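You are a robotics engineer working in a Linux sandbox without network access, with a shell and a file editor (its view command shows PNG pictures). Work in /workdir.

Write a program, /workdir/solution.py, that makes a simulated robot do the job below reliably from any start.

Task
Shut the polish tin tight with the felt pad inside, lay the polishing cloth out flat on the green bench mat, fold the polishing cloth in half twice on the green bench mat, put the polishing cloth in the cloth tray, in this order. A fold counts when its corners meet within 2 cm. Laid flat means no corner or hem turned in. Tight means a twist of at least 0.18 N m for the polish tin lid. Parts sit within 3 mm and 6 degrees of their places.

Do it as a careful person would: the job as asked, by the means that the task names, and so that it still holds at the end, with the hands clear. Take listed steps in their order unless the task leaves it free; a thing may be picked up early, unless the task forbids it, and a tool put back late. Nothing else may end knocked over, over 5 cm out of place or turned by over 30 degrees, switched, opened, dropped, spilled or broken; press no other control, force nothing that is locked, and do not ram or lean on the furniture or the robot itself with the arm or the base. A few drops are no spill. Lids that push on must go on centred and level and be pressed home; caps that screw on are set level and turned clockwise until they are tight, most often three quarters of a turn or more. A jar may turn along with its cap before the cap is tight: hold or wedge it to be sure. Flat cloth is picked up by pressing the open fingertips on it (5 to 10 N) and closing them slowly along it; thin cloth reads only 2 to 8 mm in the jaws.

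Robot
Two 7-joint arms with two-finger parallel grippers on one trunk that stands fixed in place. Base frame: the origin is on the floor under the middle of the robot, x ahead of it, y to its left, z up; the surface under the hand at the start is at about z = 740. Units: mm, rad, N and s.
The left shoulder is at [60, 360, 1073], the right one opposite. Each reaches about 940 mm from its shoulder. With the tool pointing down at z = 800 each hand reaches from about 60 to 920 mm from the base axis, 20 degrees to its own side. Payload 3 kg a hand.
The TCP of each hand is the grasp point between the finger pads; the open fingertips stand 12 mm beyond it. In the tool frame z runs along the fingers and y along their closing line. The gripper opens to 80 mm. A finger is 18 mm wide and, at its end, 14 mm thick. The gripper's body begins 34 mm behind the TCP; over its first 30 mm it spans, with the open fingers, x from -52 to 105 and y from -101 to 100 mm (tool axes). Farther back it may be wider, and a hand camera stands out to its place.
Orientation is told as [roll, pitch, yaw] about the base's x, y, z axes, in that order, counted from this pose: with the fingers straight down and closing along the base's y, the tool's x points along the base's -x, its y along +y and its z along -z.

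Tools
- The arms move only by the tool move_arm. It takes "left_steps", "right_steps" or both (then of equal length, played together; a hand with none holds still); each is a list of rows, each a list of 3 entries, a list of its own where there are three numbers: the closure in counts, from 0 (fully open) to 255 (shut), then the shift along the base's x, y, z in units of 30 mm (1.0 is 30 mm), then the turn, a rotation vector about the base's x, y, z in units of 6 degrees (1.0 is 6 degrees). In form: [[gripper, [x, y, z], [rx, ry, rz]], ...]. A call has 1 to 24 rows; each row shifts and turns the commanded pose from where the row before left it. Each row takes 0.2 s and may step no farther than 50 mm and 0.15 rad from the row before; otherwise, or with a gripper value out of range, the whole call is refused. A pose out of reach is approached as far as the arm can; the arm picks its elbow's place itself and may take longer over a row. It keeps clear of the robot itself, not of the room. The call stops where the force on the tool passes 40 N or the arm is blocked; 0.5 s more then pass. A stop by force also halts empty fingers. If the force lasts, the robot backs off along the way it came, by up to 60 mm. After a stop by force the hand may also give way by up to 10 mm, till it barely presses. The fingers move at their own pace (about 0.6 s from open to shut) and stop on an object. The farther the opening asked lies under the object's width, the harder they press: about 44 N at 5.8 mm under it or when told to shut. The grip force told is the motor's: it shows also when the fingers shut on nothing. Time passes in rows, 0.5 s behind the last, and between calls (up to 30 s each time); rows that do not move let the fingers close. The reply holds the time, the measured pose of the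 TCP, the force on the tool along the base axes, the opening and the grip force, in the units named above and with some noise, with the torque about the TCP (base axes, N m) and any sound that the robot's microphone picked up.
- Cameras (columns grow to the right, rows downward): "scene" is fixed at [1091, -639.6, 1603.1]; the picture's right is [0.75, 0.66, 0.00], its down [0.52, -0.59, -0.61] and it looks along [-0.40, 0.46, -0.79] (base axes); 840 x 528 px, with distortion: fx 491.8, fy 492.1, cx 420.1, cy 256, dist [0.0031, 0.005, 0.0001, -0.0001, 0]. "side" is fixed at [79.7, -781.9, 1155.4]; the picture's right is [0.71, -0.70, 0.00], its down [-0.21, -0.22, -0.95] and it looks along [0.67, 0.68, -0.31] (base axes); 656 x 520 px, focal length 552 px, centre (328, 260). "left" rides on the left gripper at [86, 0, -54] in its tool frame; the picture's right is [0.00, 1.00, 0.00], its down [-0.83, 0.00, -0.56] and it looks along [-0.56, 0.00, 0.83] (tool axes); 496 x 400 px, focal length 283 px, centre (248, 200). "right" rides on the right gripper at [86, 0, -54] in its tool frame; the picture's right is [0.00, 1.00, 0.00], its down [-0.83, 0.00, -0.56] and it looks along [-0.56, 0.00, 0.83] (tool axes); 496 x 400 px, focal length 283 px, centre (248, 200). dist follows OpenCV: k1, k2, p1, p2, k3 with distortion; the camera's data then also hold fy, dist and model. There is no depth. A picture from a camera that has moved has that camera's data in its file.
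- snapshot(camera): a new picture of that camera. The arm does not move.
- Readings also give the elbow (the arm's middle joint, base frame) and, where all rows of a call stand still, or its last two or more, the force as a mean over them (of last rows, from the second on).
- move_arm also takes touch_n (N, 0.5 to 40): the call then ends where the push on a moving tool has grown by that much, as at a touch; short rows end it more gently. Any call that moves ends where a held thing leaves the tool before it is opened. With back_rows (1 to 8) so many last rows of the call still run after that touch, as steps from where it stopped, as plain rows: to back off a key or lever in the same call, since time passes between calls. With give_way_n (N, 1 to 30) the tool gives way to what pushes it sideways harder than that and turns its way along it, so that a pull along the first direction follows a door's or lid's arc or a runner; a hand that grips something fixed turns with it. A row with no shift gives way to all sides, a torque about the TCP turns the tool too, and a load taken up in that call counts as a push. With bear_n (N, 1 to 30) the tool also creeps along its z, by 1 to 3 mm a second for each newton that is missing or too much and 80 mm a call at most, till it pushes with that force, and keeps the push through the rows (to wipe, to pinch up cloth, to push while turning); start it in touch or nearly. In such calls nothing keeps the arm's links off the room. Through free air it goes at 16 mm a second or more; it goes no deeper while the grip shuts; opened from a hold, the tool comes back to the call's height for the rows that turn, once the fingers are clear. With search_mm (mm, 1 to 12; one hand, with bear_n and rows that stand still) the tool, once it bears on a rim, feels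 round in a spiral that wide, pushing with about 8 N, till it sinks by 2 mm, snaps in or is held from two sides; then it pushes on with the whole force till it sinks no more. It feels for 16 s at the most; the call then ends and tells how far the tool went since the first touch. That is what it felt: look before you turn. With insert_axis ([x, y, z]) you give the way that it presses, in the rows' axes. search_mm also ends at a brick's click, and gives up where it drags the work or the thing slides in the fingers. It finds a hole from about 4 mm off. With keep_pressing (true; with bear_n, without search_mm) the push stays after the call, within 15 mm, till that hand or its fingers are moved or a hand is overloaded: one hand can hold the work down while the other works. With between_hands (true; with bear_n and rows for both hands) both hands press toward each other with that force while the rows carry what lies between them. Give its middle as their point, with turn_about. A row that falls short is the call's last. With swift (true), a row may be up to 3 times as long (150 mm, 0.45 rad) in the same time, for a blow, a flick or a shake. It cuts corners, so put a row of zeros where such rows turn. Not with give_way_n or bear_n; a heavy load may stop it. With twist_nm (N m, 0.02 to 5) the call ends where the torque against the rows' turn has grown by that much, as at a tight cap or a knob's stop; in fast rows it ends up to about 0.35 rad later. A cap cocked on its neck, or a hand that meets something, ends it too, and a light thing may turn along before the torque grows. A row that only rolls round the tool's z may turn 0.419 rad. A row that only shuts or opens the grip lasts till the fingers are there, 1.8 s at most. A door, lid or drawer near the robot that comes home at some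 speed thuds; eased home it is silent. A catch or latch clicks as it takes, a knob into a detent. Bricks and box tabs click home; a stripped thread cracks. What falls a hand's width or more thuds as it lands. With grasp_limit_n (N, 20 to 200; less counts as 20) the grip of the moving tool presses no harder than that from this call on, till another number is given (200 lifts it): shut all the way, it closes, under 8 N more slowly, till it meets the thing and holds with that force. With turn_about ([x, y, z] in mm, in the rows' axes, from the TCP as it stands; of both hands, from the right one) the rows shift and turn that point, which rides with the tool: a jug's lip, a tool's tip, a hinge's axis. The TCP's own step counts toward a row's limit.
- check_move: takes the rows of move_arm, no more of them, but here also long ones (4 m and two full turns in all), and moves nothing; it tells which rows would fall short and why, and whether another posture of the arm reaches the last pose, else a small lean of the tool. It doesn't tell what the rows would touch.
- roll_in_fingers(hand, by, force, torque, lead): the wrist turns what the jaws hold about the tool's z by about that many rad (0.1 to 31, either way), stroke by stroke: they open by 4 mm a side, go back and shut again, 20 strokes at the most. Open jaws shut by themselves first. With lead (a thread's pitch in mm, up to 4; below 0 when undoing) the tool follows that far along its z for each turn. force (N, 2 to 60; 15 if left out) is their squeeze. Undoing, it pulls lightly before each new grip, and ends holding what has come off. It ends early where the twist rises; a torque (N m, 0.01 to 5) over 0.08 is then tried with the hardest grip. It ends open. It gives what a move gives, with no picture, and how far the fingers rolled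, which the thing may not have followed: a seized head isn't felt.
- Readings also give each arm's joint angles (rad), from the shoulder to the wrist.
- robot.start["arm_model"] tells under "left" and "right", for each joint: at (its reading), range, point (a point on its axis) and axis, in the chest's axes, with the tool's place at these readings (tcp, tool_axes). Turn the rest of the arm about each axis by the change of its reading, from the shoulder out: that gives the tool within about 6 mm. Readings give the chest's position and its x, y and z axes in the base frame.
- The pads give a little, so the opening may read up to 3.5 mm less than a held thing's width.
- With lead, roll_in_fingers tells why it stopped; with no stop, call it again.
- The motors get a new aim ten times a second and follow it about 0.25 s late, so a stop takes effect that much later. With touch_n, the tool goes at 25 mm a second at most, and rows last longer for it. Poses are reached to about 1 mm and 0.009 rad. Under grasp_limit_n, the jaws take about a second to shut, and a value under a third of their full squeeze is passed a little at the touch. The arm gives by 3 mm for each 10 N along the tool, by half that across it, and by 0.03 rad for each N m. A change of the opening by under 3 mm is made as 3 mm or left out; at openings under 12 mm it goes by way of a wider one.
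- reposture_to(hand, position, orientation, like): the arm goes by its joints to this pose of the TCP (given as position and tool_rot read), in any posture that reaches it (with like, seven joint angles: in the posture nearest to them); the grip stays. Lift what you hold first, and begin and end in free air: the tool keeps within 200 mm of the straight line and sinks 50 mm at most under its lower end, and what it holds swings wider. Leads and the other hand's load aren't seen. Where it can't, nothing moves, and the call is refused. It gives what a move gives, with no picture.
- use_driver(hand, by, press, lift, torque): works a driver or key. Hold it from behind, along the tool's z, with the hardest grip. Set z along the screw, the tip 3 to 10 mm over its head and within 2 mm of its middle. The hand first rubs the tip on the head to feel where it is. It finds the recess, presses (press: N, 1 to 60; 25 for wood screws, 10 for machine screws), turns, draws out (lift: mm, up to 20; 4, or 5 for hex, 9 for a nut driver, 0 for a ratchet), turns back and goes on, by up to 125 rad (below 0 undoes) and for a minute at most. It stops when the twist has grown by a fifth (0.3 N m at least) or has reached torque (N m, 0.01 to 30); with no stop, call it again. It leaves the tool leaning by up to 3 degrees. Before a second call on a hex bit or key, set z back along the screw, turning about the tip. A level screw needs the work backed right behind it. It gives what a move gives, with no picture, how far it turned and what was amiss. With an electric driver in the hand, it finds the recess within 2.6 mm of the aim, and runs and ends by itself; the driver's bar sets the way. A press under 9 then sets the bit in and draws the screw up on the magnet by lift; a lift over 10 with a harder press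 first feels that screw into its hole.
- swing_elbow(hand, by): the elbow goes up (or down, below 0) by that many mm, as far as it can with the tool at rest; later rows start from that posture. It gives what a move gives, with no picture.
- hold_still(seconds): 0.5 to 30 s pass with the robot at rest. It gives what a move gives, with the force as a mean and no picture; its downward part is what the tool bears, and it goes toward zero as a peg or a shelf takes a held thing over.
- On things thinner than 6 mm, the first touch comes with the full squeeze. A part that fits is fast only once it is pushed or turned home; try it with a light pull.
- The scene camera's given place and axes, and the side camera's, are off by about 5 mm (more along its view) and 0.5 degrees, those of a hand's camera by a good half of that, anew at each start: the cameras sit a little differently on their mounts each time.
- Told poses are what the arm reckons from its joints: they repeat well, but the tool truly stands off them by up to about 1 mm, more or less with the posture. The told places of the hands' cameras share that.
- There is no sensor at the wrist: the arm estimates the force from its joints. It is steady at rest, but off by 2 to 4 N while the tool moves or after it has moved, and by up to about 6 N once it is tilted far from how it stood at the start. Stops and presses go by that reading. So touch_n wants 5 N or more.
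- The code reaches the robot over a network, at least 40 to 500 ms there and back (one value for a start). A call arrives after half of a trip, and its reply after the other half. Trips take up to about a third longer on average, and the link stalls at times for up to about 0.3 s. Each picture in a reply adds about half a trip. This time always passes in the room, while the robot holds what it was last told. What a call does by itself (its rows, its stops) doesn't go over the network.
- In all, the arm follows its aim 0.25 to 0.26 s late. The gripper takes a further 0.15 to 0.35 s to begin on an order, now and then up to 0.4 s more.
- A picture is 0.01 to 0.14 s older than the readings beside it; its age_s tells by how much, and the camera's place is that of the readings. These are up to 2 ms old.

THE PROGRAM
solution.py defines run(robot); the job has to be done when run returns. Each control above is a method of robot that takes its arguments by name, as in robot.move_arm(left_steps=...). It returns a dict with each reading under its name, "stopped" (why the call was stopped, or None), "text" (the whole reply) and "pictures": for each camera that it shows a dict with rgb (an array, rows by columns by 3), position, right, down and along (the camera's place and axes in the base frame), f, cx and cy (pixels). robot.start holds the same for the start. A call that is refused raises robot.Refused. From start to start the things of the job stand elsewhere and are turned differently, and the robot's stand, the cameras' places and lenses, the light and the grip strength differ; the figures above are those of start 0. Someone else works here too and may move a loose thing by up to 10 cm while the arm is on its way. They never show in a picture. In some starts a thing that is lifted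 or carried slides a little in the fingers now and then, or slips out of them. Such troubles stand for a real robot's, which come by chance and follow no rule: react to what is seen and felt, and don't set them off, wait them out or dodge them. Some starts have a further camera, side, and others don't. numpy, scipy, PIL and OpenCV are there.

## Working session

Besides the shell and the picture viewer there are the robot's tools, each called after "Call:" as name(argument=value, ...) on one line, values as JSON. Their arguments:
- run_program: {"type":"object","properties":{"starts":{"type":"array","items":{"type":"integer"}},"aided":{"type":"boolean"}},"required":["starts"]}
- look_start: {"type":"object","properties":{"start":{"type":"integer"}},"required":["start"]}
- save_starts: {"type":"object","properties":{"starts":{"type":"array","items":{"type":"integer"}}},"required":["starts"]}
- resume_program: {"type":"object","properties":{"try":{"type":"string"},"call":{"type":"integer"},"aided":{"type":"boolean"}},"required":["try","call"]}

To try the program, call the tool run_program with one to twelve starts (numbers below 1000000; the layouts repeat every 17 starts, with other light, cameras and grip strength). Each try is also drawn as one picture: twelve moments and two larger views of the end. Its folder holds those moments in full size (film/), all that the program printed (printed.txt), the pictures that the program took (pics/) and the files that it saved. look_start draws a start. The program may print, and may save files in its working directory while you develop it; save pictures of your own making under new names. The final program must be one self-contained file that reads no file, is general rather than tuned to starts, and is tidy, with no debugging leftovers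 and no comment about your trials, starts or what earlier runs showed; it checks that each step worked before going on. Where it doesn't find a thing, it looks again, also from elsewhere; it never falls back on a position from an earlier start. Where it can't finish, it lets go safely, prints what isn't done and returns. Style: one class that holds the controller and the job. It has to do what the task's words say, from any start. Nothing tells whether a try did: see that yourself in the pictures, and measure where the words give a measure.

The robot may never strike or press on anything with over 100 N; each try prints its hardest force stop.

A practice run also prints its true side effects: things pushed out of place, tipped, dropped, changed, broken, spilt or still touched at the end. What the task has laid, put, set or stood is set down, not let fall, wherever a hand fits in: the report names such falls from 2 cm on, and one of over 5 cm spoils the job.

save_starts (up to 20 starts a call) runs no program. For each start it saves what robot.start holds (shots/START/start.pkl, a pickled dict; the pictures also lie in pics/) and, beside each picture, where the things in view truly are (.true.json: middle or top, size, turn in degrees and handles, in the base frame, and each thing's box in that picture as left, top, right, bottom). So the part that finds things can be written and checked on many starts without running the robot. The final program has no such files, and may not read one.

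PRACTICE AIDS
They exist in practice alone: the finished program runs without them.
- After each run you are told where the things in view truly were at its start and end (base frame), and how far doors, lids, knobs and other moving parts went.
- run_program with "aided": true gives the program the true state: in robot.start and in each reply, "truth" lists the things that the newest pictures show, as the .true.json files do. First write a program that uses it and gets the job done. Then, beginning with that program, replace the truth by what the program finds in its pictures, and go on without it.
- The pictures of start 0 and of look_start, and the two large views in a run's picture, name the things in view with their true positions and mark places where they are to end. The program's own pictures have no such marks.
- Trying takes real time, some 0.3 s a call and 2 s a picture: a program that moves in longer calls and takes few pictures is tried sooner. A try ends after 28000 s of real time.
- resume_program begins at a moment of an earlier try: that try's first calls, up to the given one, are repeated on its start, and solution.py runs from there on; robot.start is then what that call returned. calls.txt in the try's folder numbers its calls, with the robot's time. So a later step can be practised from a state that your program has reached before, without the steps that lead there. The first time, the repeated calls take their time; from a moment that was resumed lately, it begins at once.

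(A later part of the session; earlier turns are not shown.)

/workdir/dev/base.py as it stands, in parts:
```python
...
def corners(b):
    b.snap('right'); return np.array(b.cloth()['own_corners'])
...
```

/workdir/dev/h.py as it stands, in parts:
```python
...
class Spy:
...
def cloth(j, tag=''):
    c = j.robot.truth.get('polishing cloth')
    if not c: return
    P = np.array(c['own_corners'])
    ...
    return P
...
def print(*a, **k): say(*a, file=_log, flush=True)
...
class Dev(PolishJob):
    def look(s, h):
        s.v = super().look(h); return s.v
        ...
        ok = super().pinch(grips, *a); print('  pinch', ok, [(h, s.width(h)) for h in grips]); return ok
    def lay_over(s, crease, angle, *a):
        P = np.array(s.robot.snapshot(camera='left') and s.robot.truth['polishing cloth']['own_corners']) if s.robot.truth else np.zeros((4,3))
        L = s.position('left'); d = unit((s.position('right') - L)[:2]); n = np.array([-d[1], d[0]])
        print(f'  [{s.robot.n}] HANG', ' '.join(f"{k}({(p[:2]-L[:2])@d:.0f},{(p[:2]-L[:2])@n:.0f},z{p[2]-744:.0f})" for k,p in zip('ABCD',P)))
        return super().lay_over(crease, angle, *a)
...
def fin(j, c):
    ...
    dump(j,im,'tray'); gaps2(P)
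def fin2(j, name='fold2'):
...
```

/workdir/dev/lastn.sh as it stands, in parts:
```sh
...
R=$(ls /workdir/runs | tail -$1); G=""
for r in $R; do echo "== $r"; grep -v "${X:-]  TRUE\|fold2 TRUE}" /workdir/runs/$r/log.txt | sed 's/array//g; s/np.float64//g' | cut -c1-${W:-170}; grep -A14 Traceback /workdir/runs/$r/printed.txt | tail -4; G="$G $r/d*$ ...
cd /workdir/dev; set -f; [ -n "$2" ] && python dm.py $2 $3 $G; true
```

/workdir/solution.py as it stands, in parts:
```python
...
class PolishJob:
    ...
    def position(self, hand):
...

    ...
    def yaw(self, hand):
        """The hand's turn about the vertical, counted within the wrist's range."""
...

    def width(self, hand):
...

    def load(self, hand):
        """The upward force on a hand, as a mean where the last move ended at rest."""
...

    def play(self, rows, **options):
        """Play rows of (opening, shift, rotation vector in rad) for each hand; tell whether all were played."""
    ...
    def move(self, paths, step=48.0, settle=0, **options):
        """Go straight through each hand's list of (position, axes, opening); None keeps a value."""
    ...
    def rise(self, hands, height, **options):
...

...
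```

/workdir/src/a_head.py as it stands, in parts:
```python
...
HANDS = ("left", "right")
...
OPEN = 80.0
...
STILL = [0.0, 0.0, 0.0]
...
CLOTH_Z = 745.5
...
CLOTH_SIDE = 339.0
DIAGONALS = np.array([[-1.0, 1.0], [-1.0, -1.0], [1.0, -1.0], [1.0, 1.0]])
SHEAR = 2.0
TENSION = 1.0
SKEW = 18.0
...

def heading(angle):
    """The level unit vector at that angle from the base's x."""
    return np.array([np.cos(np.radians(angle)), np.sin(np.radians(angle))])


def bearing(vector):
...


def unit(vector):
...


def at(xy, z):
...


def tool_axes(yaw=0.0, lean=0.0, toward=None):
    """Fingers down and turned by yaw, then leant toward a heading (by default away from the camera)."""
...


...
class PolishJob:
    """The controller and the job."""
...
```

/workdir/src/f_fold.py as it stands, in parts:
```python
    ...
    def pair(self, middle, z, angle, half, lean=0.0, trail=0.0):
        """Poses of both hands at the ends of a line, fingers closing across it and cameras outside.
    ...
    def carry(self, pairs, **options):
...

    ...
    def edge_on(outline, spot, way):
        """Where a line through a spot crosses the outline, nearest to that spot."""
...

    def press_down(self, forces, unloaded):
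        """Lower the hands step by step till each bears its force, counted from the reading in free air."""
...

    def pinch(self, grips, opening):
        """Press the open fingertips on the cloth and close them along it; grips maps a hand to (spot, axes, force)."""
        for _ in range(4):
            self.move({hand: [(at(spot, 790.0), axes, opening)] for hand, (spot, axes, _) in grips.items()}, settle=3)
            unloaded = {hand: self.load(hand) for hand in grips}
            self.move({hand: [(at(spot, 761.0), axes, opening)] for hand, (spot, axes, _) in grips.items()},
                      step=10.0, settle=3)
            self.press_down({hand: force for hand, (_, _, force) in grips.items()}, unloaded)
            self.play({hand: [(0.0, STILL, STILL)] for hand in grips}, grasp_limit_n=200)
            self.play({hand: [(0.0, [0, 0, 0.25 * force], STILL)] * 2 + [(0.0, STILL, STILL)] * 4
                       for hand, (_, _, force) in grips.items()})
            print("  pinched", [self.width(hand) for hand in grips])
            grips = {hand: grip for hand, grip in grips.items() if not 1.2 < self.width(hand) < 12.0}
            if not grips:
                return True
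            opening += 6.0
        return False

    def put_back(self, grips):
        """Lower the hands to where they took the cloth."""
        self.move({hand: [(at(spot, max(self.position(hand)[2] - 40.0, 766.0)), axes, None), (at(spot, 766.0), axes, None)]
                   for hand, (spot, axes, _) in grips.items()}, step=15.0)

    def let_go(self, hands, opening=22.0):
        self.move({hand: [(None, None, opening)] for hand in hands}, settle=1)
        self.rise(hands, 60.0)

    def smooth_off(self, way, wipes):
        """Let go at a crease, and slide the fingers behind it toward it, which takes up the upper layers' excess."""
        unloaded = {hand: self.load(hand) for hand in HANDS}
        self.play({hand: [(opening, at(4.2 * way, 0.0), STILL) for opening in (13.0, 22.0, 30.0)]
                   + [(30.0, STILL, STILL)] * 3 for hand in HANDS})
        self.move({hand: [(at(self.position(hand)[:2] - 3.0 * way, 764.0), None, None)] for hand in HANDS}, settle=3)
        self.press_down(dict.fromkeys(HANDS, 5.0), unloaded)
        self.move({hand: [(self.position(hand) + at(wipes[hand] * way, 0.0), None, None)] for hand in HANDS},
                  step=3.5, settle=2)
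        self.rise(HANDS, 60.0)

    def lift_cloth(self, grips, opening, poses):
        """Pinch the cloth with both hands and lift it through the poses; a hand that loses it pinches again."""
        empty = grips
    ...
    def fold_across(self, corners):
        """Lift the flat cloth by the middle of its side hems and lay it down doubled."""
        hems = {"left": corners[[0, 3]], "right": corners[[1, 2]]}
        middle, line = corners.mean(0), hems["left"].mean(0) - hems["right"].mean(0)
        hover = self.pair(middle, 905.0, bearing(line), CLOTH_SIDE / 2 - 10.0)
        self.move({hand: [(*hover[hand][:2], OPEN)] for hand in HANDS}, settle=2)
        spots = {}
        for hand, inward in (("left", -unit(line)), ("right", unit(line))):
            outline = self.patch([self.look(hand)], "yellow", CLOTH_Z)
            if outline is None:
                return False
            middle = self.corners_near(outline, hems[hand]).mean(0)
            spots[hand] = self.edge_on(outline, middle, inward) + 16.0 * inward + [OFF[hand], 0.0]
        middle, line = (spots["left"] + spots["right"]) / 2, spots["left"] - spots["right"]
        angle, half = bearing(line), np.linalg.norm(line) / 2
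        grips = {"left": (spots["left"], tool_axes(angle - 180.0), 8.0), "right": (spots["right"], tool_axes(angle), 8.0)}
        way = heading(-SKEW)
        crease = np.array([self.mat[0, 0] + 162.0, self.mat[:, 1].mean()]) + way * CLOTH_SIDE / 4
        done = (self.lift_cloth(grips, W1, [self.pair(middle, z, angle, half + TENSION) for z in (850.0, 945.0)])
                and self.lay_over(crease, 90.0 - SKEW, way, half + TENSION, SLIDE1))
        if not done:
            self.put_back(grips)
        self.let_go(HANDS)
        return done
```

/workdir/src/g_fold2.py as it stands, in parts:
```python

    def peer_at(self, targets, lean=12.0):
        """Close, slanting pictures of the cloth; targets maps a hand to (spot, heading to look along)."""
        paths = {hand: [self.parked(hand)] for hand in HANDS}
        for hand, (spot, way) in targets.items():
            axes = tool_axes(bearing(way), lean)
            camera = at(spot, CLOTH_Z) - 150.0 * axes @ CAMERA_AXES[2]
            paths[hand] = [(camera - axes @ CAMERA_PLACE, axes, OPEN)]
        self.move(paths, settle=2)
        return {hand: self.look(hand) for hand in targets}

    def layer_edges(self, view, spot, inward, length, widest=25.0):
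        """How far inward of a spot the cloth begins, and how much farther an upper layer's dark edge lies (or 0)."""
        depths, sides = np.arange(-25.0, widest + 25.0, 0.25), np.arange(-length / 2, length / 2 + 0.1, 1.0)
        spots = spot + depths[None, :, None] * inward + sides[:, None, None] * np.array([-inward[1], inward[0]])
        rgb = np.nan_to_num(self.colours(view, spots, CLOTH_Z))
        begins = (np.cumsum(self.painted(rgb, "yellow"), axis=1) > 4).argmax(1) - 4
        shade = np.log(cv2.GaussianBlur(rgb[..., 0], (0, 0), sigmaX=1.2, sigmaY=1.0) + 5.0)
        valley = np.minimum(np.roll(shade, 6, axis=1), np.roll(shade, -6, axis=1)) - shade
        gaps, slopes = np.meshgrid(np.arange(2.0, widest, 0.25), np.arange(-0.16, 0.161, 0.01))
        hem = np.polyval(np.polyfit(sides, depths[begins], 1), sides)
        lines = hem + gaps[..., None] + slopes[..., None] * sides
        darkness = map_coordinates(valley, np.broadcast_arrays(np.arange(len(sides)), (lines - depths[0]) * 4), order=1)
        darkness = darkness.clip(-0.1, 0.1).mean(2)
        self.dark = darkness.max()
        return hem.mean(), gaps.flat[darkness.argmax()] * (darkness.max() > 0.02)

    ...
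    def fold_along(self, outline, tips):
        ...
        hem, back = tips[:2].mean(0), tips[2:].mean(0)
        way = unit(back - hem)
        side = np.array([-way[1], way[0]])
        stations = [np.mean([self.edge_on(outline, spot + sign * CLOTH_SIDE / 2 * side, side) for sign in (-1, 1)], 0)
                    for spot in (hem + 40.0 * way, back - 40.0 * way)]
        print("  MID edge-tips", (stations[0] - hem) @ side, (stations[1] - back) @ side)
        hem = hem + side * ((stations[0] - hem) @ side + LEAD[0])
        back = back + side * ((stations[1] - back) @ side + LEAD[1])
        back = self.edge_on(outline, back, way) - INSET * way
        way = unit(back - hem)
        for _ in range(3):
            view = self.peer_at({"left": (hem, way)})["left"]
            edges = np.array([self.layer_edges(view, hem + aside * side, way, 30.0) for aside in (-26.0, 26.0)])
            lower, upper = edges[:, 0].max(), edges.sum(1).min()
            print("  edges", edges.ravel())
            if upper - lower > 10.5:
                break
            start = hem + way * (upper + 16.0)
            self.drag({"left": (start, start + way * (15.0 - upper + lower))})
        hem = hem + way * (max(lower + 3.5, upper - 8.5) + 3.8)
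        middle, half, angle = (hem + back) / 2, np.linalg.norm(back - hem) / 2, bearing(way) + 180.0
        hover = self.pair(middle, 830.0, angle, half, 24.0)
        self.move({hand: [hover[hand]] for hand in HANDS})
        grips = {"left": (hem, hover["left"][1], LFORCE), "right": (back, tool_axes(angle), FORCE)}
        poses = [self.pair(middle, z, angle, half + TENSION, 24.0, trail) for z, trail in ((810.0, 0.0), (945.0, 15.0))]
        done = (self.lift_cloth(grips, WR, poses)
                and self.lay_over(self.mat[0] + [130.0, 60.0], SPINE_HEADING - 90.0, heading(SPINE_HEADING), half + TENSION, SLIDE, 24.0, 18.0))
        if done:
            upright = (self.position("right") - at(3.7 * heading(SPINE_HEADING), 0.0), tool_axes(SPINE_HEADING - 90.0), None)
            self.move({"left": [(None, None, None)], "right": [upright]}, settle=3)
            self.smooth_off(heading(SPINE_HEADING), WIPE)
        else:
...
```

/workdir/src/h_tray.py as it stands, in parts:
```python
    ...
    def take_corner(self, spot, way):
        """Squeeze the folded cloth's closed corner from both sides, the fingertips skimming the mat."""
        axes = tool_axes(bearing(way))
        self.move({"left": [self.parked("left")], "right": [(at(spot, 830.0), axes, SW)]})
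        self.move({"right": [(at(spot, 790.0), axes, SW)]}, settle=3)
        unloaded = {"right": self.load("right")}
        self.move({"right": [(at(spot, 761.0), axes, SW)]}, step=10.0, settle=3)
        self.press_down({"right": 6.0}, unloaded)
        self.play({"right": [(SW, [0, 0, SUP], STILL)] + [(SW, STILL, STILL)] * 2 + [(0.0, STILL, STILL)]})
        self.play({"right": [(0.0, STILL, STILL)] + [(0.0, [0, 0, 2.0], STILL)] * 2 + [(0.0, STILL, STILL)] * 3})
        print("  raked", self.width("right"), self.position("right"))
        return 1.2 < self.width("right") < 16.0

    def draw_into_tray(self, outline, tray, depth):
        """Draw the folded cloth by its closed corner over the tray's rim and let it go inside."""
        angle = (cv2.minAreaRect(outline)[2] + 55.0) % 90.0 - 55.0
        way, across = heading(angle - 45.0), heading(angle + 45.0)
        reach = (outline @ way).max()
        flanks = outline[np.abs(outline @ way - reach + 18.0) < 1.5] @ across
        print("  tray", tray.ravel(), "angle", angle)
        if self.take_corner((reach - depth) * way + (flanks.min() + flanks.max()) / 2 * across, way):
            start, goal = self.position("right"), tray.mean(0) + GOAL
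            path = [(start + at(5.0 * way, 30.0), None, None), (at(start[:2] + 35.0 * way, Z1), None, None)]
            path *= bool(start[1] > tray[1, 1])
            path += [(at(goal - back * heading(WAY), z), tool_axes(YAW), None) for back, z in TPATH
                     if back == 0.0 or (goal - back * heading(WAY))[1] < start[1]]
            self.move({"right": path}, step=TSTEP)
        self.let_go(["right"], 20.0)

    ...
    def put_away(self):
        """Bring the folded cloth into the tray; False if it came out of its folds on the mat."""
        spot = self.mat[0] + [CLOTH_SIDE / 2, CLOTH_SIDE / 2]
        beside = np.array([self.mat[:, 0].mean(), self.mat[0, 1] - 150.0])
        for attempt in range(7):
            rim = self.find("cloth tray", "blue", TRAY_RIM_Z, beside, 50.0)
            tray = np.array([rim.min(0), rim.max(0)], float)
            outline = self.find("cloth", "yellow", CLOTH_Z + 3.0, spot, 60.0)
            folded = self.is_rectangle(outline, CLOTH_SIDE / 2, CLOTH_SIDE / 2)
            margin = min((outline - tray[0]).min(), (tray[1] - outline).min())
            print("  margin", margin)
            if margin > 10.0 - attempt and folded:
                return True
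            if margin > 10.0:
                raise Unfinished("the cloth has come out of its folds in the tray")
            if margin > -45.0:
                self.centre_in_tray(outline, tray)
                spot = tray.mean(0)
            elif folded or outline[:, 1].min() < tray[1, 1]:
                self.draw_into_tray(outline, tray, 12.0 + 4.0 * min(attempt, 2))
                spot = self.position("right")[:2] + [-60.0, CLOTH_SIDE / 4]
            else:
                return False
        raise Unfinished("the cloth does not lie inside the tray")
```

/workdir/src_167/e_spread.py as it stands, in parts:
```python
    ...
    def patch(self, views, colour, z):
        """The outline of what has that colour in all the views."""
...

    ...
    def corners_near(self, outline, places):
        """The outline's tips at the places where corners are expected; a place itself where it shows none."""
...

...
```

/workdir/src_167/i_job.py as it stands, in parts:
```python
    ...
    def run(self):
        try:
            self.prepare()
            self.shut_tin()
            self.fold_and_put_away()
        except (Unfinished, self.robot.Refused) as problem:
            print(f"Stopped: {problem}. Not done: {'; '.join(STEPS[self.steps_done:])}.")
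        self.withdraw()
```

```bash
cd /workdir; for r in runs/169_*; do echo $r; grep -h -E 'T-B| match |edges|WIPE' $r/log.txt | cut -c1-130 | sed -E 's/np.float64//g; s/(\.[0-9])[0-9]+/\1/g' | head -12; done; ls runs/168_start118; diff <(sed -n '/def match_corners/,/def fold_along/p' runs/168_start118/solution.py 2>/dev/null) <(sed -n '/def match_corners/,/def fold_along/p' solution.py)
```

```text
runs/169_start130
WIPE1 4.0
     T-B [-5.   8.9] [-2.5  7.6]
  match aside 9.2 short {'left': -0.0, 'right': -0.0}
     T-B [-4.7  1.6] [-2.8  2.2]
  match aside 0.0 short {'left': -0.0, 'right': -0.0}
  edges [ -9.8  14.8 -11.8  17.2]
runs/169_start131
WIPE1 7.0
     T-B [-2.8  5.4] [-2.5  4.4]
  match aside 5.5 short {'left': (-3.5), 'right': -0.0}
     T-B [-2.8  2.2] [-2.8  2.2]
  match aside 0.0 short {'left': (-3.0), 'right': -0.0}
  edges [-11.7  16.5 -13.8  18.5]
runs/169_start132
WIPE1 4.0
     T-B [-1.8  8.9] [-4.7  7.9]
  match aside 9.5 short {'left': -0.0, 'right': -0.0}
     T-B [-4.4  0.7] [-4.1 -0.3]
  match aside 0.0 short {'left': -0.0, 'right': -0.0}
  edges [ -8.5  13.  -10.   15.5]
runs/169_start133
WIPE1 4.0
     T-B [-4.   9.2] [-4.1  6. ]
  match aside 8.7 short {'left': (-3.4), 'right': -0.0}
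     T-B [-2.8  2.2] [-4.4  0.7]
  match aside 3.5 short {'left': -0.0, 'right': -0.0}
  edges [ -9.6  14.5 -12.1  17.5]
runs/169_start134
WIPE1 7.0
     T-B [-1.9  5.7] [0.  3.2]
  match aside 6.2 short {'left': (-2.0), 'right': (4.0)}
     T-B [-0.9  2.9] [-5.4  0.4]
  match aside 0.0 short {'left': -0.0, 'right': (-5.7)}
  edges [ -9.7  13.5 -11.3  17.2]
runs/169_start135
WIPE1 7.0
     T-B [-0.9  6. ] [1.6 4.7]
  match aside 7.4 short {'left': -0.0, 'right': (4.0)}
     T-B [-3.5  1. ] [-3.8 -1.2]
  match aside 0.0 short {'left': -0.0, 'right': (-1.2)}
  edges [-7.  13.  -9.1 17.2]
runs/169_start136
WIPE1 7.0
     T-B [ 2.  10.1] [1.6 7.9]
  match aside 10.0 short {'left': (4.0), 'right': (4.5)}
     T-B [-5.7  1.3] [-4.7  1.6]
  match aside 0.0 short {'left': -0.0, 'right': (-5.6)}
  edges [-7.9 12.5 -9.3 15.8]
runs/169_start137
WIPE1 4.0
     T-B [-5.3  6.7] [-1.5  4.8]
  match aside 7.0 short {'left': (-2.5), 'right': -0.0}
     T-B [-4.7  1.6] [-1.6  1.6]
  match aside 0.0 short {'left': -0.0, 'right': -0.0}
  edges [ -8.7  15.2 -10.7  18.2]
runs/169_start138
WIPE1 7.0
     T-B [-2.2  6.7] [-0.3  4.1]
  match aside 7.5 short {'left': (-3.3), 'right': (4.7)}
     T-B [-3.5  1. ] [-7.3 -0.3]
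  match aside 0.0 short {'left': -0.0, 'right': (-5.0)}
  edges [-11.7  13.8 -12.8  17. ]
runs/169_start139
WIPE1 7.0
     T-B [-3.1  6.3] [-0.9  6. ]
  match aside 7.0 short {'left': -0.0, 'right': (3.0)}
     T-B [-2.2  0.3] [-0.3  1. ]
  match aside 0.0 short {'left': -0.0, 'right': (3.5)}
  edges [-12.   17.2 -13.7  18.5]
runs/169_start140
WIPE1 7.0
     T-B [1.3 8.8] [-2.5  7.6]
  match aside 9.0 short {'left': (3.7), 'right': -0.0}
     T-B [-6.3  0. ] [-2.5  1.3]
  match aside 0.0 short {'left': -0.0, 'right': -0.0}
  edges [-10.6  15.8 -12.8  18. ]
runs/169_start141
WIPE1 4.0
     T-B [-5.   8.9] [-3.4  7.3]
  match aside 10.0 short {'left': (-1.3), 'right': -0.0}
     T-B [-7.3 -0.3] [-2.9 -0.9]
  match aside 0.0 short {'left': -0.0, 'right': -0.0}
  edges [-11.1  14.5 -11.7  16.8]
calls.txt
d006_spread.png
d013_spread.png
d020_spread.png
d027_spread.png
d032_spread.png
d037_spread.png
d042_spread.png
d047_spread.png
d052_spread.png
d057_spread.png
d062_spread.png
d067_spread.png
d072_spread.png
d077_spread.png
d082_spread.png
d087_spread.png
d105_folded.png
d113_folded.png
d121_folded.png
d129_folded.png
d137_folded.png
d164_fold2.png
d179_tray.png
d190_tray.png
film
film.png
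log.txt
pics
printed.txt
solution.py
15,16c15,16
<                 seen = self.layer_edges(views[hand], tip + 28.0 * inward, way, 26.0, max(25.0, excess + 15.0))[1]
<                 short[hand] = seen or -max(excess - 6.0, 1.0 if attempt else 5.0)
---
>                 widest = max(25.0, excess + 15.0)
>                 short[hand] = self.layer_edges(views[hand], tip + 28.0 * inward, way, 26.0, widest)[1] or -excess
18c18
<             fits = {hand: -attempt / 2 < gap < SHORT + 4.0 + attempt / 2 for hand, gap in short.items()}
---
>             fits = {hand: -12.0 < gap < 3.5 + attempt / 2 for hand, gap in short.items()}
23c23
<                 shift = -0.85 * aside + way * (SHORT - short[hand]) * (not fits[hand])
---
>                 shift = -0.85 * aside - way * (short[hand] + 2.0) * (not fits[hand])
```

```bash
cd /workdir; n=0; for r in runs/1[0-7]?_*; do if grep -q 'spread TRUE' $r/log.txt 2>/dev/null && grep -q FOLD2 $r/log.txt; then n=$((n+1)); fi; done; echo full $n; grep -l 'left the tool' runs/1??_*/log.txt | while read f; do echo $f; grep -E 'left the tool|lost|FOLD2|HANG' $f | cut -c1-200; done; echo; echo misses; grep -E 'pinched' runs/1[3-7]?_*/log.txt | grep -E '\b(0\.[0-9]|1\.[01]|1[2-9]\.[0-9])\b' | cut -c1-100
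```

```text
full 100
runs/104_start1/log.txt
  [19] stop=stopped in row 5 (left hand): the held thing left the tool;  ('l', [794.9, 289.5, 822.0], [0.2, -0.4, -1.0], 25.8) 
runs/104_start5/log.txt
  [43] stop=stopped in row 5 (left hand): the held thing left the tool;  ('l', [847.8, 231.8, 804.9], [-0.1, 1.2, 1.2], 22.1) 
runs/119_start58/log.txt
  [17] stop=stopped in row 3 (left hand): the held thing left the tool;  ('l', [729.5, 280.3, 819.9], [-0.6, -2.4, -1.4], 28.8) 
  [32] stop=stopped in row 4 (left hand): the held thing left the tool;  ('l', [744.0, 352.0, 804.5], [0.5, 0.1, -2.1], 34.8) 
  [157] HANG A(-25,-16,z38) B(314,-8,z36) C(322,-0,z37) D(-20,-4,z39)
  [194] HANG A(2,21,z34) B(8,2,z36) C(18,10,z31) D(12,15,z30)
     FOLD2 A(-7,5,z6) B(-5,-10,z2) C(8,-3,z2) D(4,7,z4) max 18.7
     FOLD2 A(-9,3,z6) B(-4,-10,z2) C(7,-1,z3) D(5,7,z4) max 19.5
runs/136_start80/log.txt
  [16] stop=stopped in row 4 (left hand): the held thing left the tool;  ('l', [734.8, 303.7, 805.5], [0.4, 0.6, -1.6], 35.0) 
  [202] HANG A(-28,-3,z36) B(312,4,z36) C(321,7,z36) D(-17,10,z40)
  [232] HANG A(5,0,z31) B(10,-10,z33) C(-4,-9,z30) D(2,-7,z33)
     FOLD2 A(-9,2,z6) B(10,-1,z1) C(-2,-0,z2) D(1,-1,z4) max 19.6
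     FOLD2 A(-8,-1,z6) B(8,1,z1) C(-0,-1,z2) D(0,1,z4) max 17.7
runs/136_start81/log.txt
  [30] stop=stopped in row 5 (left hand): the held thing left the tool;  ('l', [777.7, 237.1, 822.4], [-0.1, -0.2, 0.4], 17.0) 
  [251] HANG A(-27,-7,z38) B(312,9,z37) C(321,11,z38) D(-20,4,z38)
  [304] HANG A(9,9,z30) B(34,-5,z33) C(19,-4,z28) D(9,1,z27)
     FOLD2 A(-5,0,z4) B(13,-2,z1) C(-2,1,z1) D(-5,1,z3) max 19.1
     FOLD2 A(-5,-16,z6) B(8,2,z1) C(-1,8,z3) D(-2,5,z4) max 24.2
runs/145_start96/log.txt
  [17] stop=stopped in row 3 (left hand): the held thing left the tool;  ('l', [795.3, 236.7, 822.3], [-0.6, 0.0, -1.2], 12.8) 
  [152] HANG A(-28,-4,z38) B(312,2,z34) C(318,14,z38) D(-21,7,z39)
  [182] HANG A(-7,21,z36) B(9,6,z37) C(18,9,z33) D(4,13,z30)
     FOLD2 A(-12,-1,z5) B(2,-3,z2) C(11,-0,z2) D(-1,4,z3) max 23.4
     FOLD2 A(-10,-0,z5) B(-3,-1,z1) C(11,-1,z3) D(2,3,z4) max 21.5
runs/158_start98/log.txt
     FOLD2 A(-6,3,z6) B(-2,-9,z1) C(5,1,z3) D(4,5,z4) max 15.6
  [13] stop=stopped in row 4 (right hand): the held thing left the tool; ('r', [628.3, -184.8, 760.8], [-0.6, -1.4, 3.5], 14.6) 
     FOLD2 A(-9,0,z6) B(-1,-8,z1) C(6,2,z3) D(4,5,z4) max 15.3
     FOLD2 A(-12,-6,z6) B(3,-3,z1) C(6,4,z2) D(3,5,z4) max 21.6
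     FOLD2 A(-13,-7,z6) B(3,-2,z1) C(7,5,z2) D(3,4,z4) max 23.2
runs/170_start143/log.txt
  [59] HANG A(-27,-1,z36) B(312,7,z36) C(322,11,z38) D(-18,9,z37)
  [85] stop=stopped in row 4 (right hand): the held thing left the tool; ('l', [645.4, -17.0, 765.8], [0.5, -0.4, -0.7], 5.0) ('r', [791.7, -63.7, 765.2], [-0.1, 0.0, 1.1], 0.0) stops so far: 1, the h
  [94] HANG A(7,18,z35) B(9,-1,z34) C(13,4,z32) D(19,9,z32)
     FOLD2 A(9,3,z6) B(-15,-5,z2) C(-6,-1,z2) D(13,2,z4) max 29.2
     FOLD2 A(-2,-5,z7) B(-14,-1,z2) C(-2,4,z2) D(17,2,z4) max 31.1
     FOLD2 A(-0,-6,z7) B(-13,-4,z2) C(-3,3,z2) D(16,7,z4) max 30.9

misses
runs/136_start70/log.txt:  pinched [4.2, 0.0]
runs/167_start114/log.txt:  pinched [0.0, 2.4]
runs/168_start119/log.txt:  pinched [2.8, 0.0]
runs/168_start120/log.txt:  pinched [3.6, 0.0]
runs/168_start121/log.txt:  pinched [0.2, 2.5]
runs/170_start143/log.txt:  pinched [5.0, 0.0]
```

```bash
cd /workdir; cp -r src src_170; python - <<'P'
import re
def sub(f, a, b, n=1):
    s=open('src/'+f).read(); assert s.count(a)>=1, (f,a); open('src/'+f,'w').write(s.replace(a,b))
s=open('src/a_head.py').read()
i=s.index('SHEAR = 2.0'); j=s.index('def heading')
s=s[:i]+'''
# The cloth shears a little on its bias, which the places, the pinches and the sideways slides allow for.
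SHEAR = 2.0
FIRST_PINCH_AHEAD = {"left": 0.3, "right": -1.5}
SECOND_PINCH_ASIDE = {"left": 0.5, "right": 3.0}
FIRST_SLIDE = 35.0
SECOND_SLIDE = 14.0
# The headings in which the two folds are laid down, and the pull on a crease while it is carried.
FIRST_HEADING = -18.0
SECOND_HEADING = -98.0
TENSION = 1.0
# Paths as (distance short of the end, height).
LAY_PATH = ((220, 935), (210, 915), (160, 888), (105, 848), (60, 808), (30, 778), (18, 768))
TRAY_PATH = ((160, 815), (125, 790), (100, 772), (0, 766))
TRAY_STEP = 8.0


'''+s[j:]
open('src/a_head.py','w').write(s)
for f in ('d_tin.py','e_spread.py','h_tray.py','i_job.py'):
    sub(f,'raise Unfinished','raise RuntimeError')
sub('i_job.py','except (Unfinished, self.robot.Refused)','except (RuntimeError, ValueError, self.robot.Refused)')
s=open('src/f_fold.py').read()
i=s.index('    def pinch('); j=s.index('    def peer_at')
s=s[:i]+'''    def pinch(self, grips, opening):
        """Press the open fingertips on the cloth and close them along it; grips maps a hand to (spot, axes, force)."""
        self.move({hand: [(at(spot, 790.0), axes, opening)] for hand, (spot, axes, _) in grips.items()}, settle=3)
        unloaded = {hand: self.load(hand) for hand in grips}
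        self.move({hand: [(at(spot, 761.0), axes, opening)] for hand, (spot, axes, _) in grips.items()}, 10.0, 3)
        self.press_down({hand: force for hand, (_, _, force) in grips.items()}, unloaded)
        self.play({hand: [(0.0, STILL, STILL)] for hand in grips}, grasp_limit_n=200)
        self.play({hand: [(0.0, [0, 0, 0.25 * force], STILL)] * 2 + [(0.0, STILL, STILL)] * 4
                   for hand, (_, _, force) in grips.items()})
        print("  pinched", [self.width(hand) for hand in grips])

    def holds_cloth(self, hand):
        return self.opening[hand] == 0.0 and 1.2 < self.width(hand) < 16.0

    def put_back(self, grips):
        """Lower the hands to where they took the cloth."""
        self.move({hand: [(at(spot, z), axes, None) for z in (max(self.position(hand)[2] - 40.0, 766.0), 766.0)]
                   for hand, (spot, axes, _) in grips.items()}, step=15.0)

    def let_go(self, hands, opening=22.0):
        self.move({hand: [(None, None, opening)] for hand in hands}, settle=1)
        self.rise(hands, 60.0)

    def lift_cloth(self, grips, opening, poses, tries):
        """Pinch the cloth with both hands and lift it through the poses; an empty hand pinches again, wider."""
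        empty = grips
        for attempt in range(tries):
            self.pinch(empty, opening + 6.0 * attempt)
            if all(map(self.holds_cloth, HANDS)):
                if self.carry(poses, step=20.0):
                    return True
                self.put_back(grips)
            empty = {hand: grip for hand, grip in grips.items() if not self.holds_cloth(hand)}
            if not empty:
                break
        return False

    def lay_over(self, crease, direction, half, slide, *leans):
        """Draw the hanging cloth over the mat, so that its layers trail out taut, till its crease is at a place."""
        angle = (direction + 90.0) % 180.0
        poses = [self.pair(crease - back * heading(direction) + slide * min(back / 87.0 - 0.207, 1.0) * heading(angle),
                           z, angle, half, *leans) for back, z in LAY_PATH]
        return self.carry(poses[:1], step=25.0, settle=3) and self.carry(poses[1:], step=18.0)

    def fold_across(self, corners):
        """Lift the flat cloth by the middle of its side hems and lay it down doubled."""
        hems = {"left": corners[[0, 3]], "right": corners[[1, 2]]}
        middle, line = corners.mean(0), hems["left"].mean(0) - hems["right"].mean(0)
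        hover = self.pair(middle, 905.0, bearing(line), CLOTH_SIDE / 2 - 10.0)
        self.move({hand: [(*hover[hand][:2], OPEN)] for hand in HANDS}, settle=2)
        spots = {}
        for hand, inward in (("left", -unit(line)), ("right", unit(line))):
            outline = self.patch([self.look(hand)], "yellow", CLOTH_Z)
            if outline is None:
                return False
            middle = self.corners_near(outline, hems[hand]).mean(0)
            spots[hand] = self.edge_on(outline, middle, inward) + 16.0 * inward + [FIRST_PINCH_AHEAD[hand], 0.0]
        middle, line = (spots["left"] + spots["right"]) / 2, spots["left"] - spots["right"]
        angle, half = bearing(line), np.linalg.norm(line) / 2 + TENSION
        grips = {"left": (spots["left"], tool_axes(angle - 180.0), 8.0),
                 "right": (spots["right"], tool_axes(angle), 8.0)}
        crease = np.array([self.mat[0, 0] + 162.0, self.mat[:, 1].mean()]) + heading(FIRST_HEADING) * CLOTH_SIDE / 4
        done = (self.lift_cloth(grips, 58.0, [self.pair(middle, z, angle, half) for z in (850.0, 945.0)], 1)
                and self.lay_over(crease, FIRST_HEADING, half, FIRST_SLIDE))
        if not done:
            self.put_back(grips)
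        self.let_go(HANDS)
        return done

'''+s[j:]
s=s.replace("        self.dark = darkness.max()\n","")
s=s.replace("slide * min(back / 87.0 - 0.207, 1.0) * heading(angle),","np.interp(back, [18, 105], [0, slide]) * heading(angle),")
s=s.replace('''        poses = [self.pair(crease - back * heading(direction) + np.interp(back, [18, 105], [0, slide]) * heading(angle),
                           z, angle, half, *leans) for back, z in LAY_PATH]
''','''        way, along = heading(direction), heading(angle)
        poses = [self.pair(crease - back * way + np.interp(back, [18, 105], [0, slide]) * along, z, angle, half, *leans)
                 for back, z in LAY_PATH]
''')
open('src/f_fold.py','w').write(s)
sub('g_fold2.py','heading(-SKEW)','heading(FIRST_HEADING)')
sub('g_fold2.py','LEAD[0]','SECOND_PINCH_ASIDE["left"]'); sub('g_fold2.py','LEAD[1]','SECOND_PINCH_ASIDE["right"]')
sub('g_fold2.py','INSET * way','12.0 * way')
s=open('src/g_fold2.py').read()
i=s.index('        grips = {"left": (hem, hover')
s=s[:i]+'''        grips = {"left": (hem, hover["left"][1], 10.0), "right": (back, tool_axes(angle), 14.0)}
        poses = [self.pair(middle, z, angle, half + TENSION, 24.0, trail) for z, trail in ((810.0, 0.0), (945.0, 15.0))]
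        done = (self.lift_cloth(grips, 49.0, poses, 4)
                and self.lay_over(self.mat[0] + [130.0, 60.0], SECOND_HEADING, half + TENSION, SECOND_SLIDE, 24, 18))
        if done:
            self.smooth_off(heading(SECOND_HEADING))
        else:
            self.put_back(grips)
            self.let_go(HANDS)
        return done

    def smooth_off(self, way):
        """Let go at a crease, and slide the fingers behind it toward it, which takes up the upper layers' excess."""
        upright = (self.position("right") - at(3.7 * way, 0.0), tool_axes(self.yaw("right")), None)
        self.move({"left": [(None, None, None)], "right": [upright]}, settle=3)
        unloaded = {hand: self.load(hand) for hand in HANDS}
        self.play({hand: [(opening, at(4.2 * way, 0.0), STILL) for opening in (13.0, 22.0, 30.0)]
                   + [(30.0, STILL, STILL)] * 3 for hand in HANDS})
        self.move({hand: [(at(self.position(hand)[:2] - 3.0 * way, 764.0), None, None)] for hand in HANDS}, settle=3)
        self.press_down(dict.fromkeys(HANDS, 5.0), unloaded)
        self.move({hand: [(self.position(hand) + at(stroke * way, 0.0), None, None)]
                   for hand, stroke in (("left", 8.5), ("right", 10.0))}, step=3.5, settle=2)
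        self.rise(HANDS, 60.0)
'''
s=s.replace('tool_axes(self.yaw("right")), None)','tool_axes(bearing(way) + 270.0), None)')
open('src/g_fold2.py','w').write(s)
s=open('src/h_tray.py').read()
s=s.replace('SUP','1.8').replace('SW','58.0').replace('GOAL','[62.0, -84.0]').replace('Z1','805.0').replace('heading(WAY)','heading(-60.0)').replace('tool_axes(YAW)','tool_axes(-43.0)').replace('TPATH','TRAY_PATH').replace('TSTEP','TRAY_STEP')
s=s.replace('return 1.2 < self.width("right") < 16.0','return self.holds_cloth("right")')
open('src/h_tray.py','w').write(s)
P
cat > dev/final.sh <<'E'
#!/bin/bash
cd /workdir
cat src/[a-y]_*.py | grep -v -E '^\s*print\("  ' > solution.py
printf '\n\ndef run(robot):\n    PolishJob(robot).run()\n' >> solution.py
python -m py_compile solution.py; python -m pyflakes solution.py 2>&1 | head; awk 'length>120{print "long",FILENAME,FNR}' solution.py; wc -l solution.py
E
chmod +x dev/final.sh; dev/final.sh
sed -i 's/def lay_over(s, crease, angle, \*a):/def lay_over(s, crease, angle, *a):/; s/ok = super().pinch(grips, \*a); print(.  pinch., ok, /ok = super().pinch(grips, *a); print("  pinch", /' dev/h.py
cat > dev/e74.py <<'E'
class D(Dev):
    def pinch(s,grips,*a):
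        P=np.array(s.robot.truth['polishing cloth']['own_corners']); ok=PolishJob.pinch(s,grips,*a)
        s.look('left'); Q=np.array(s.robot.truth['polishing cloth']['own_corners']); print('PULL',np.linalg.norm((P-Q)[:,:2],axis=1)); return ok
    def fold_along(s,*a):
        ok=super().fold_along(*a); fin2(s); return ok
    def take_corner(s,*a):
        ok=super().take_corner(*a); s.look('right'); stage(s,'squeezed'); return ok
    def let_go(s,hands,*a):
        if len(hands)==1: s.look('right'); stage(s,'arrived')
        super().let_go(hands,*a)
    def draw_into_tray(s,o,t,w):
        stage(s,'before'); super().draw_into_tray(o,t,w); fin(s,t.mean(0)); stage(s,'released')
    def centre_in_tray(s,o,t):
        super().centre_in_tray(o,t); fin(s,t.mean(0))
    def shut_tin(s):
        if TIN_TOO: super().shut_tin()
def stage(s,name):
    P=np.array(s.robot.truth['polishing cloth']['own_corners'])[:,:2]
    print('   stage',name,P[0]-P[3],P[1]-P[2],P[3]-P[2])
TIN_TOO=0
def run(robot):
    global TRAY_STEP
    j=D(Spy(robot)); h=int(j.position('right')[0]*10+j.position('left')[1]*10)%2; TRAY_STEP=(8.,22.)[h]; print('WIPE1',TRAY_STEP); j.run()
E
grep -n "heading(-SKEW)\|SKEW\|SPINE_HEADING" src/*.py dev/h.py; cp solution.py fallback_171.py; python -c "print((-98+90)%180, (-18+90)%180)"; cd dev; ./var.sh e74.py 103 'TIN_TOO=0;SECOND_PINCH_ASIDE=dict(left=-1.,right=5.)'
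```

```text
python3.13: No module named pyflakes
long solution.py 681
long solution.py 715
long solution.py 734
long solution.py 838
long solution.py 840
962 solution.py
src/f_fold.py:109:        way = heading(-SKEW)
src/f_fold.py:112:                and self.lay_over(crease, 90.0 - SKEW, way, half + TENSION, SLIDE1))
src/g_fold2.py:44:            outline, tips = self.folded_corners(heading(-SKEW))
src/g_fold2.py:100:                and self.lay_over(self.mat[0] + [130.0, 60.0], SPINE_HEADING - 90.0, heading(SPINE_HEADING), half + TENSION, SLIDE, 24.0, 18.0))
src/g_fold2.py:102:            upright = (self.position("right") - at(3.7 * heading(SPINE_HEADING), 0.0), tool_axes(SPINE_HEADING - 90.0), None)
src/g_fold2.py:104:            self.smooth_off(heading(SPINE_HEADING), WIPE)
172 72
Traceback (most recent call last):
  File "<stdin>", line 29, in <module>
ValueError: substring not found
```

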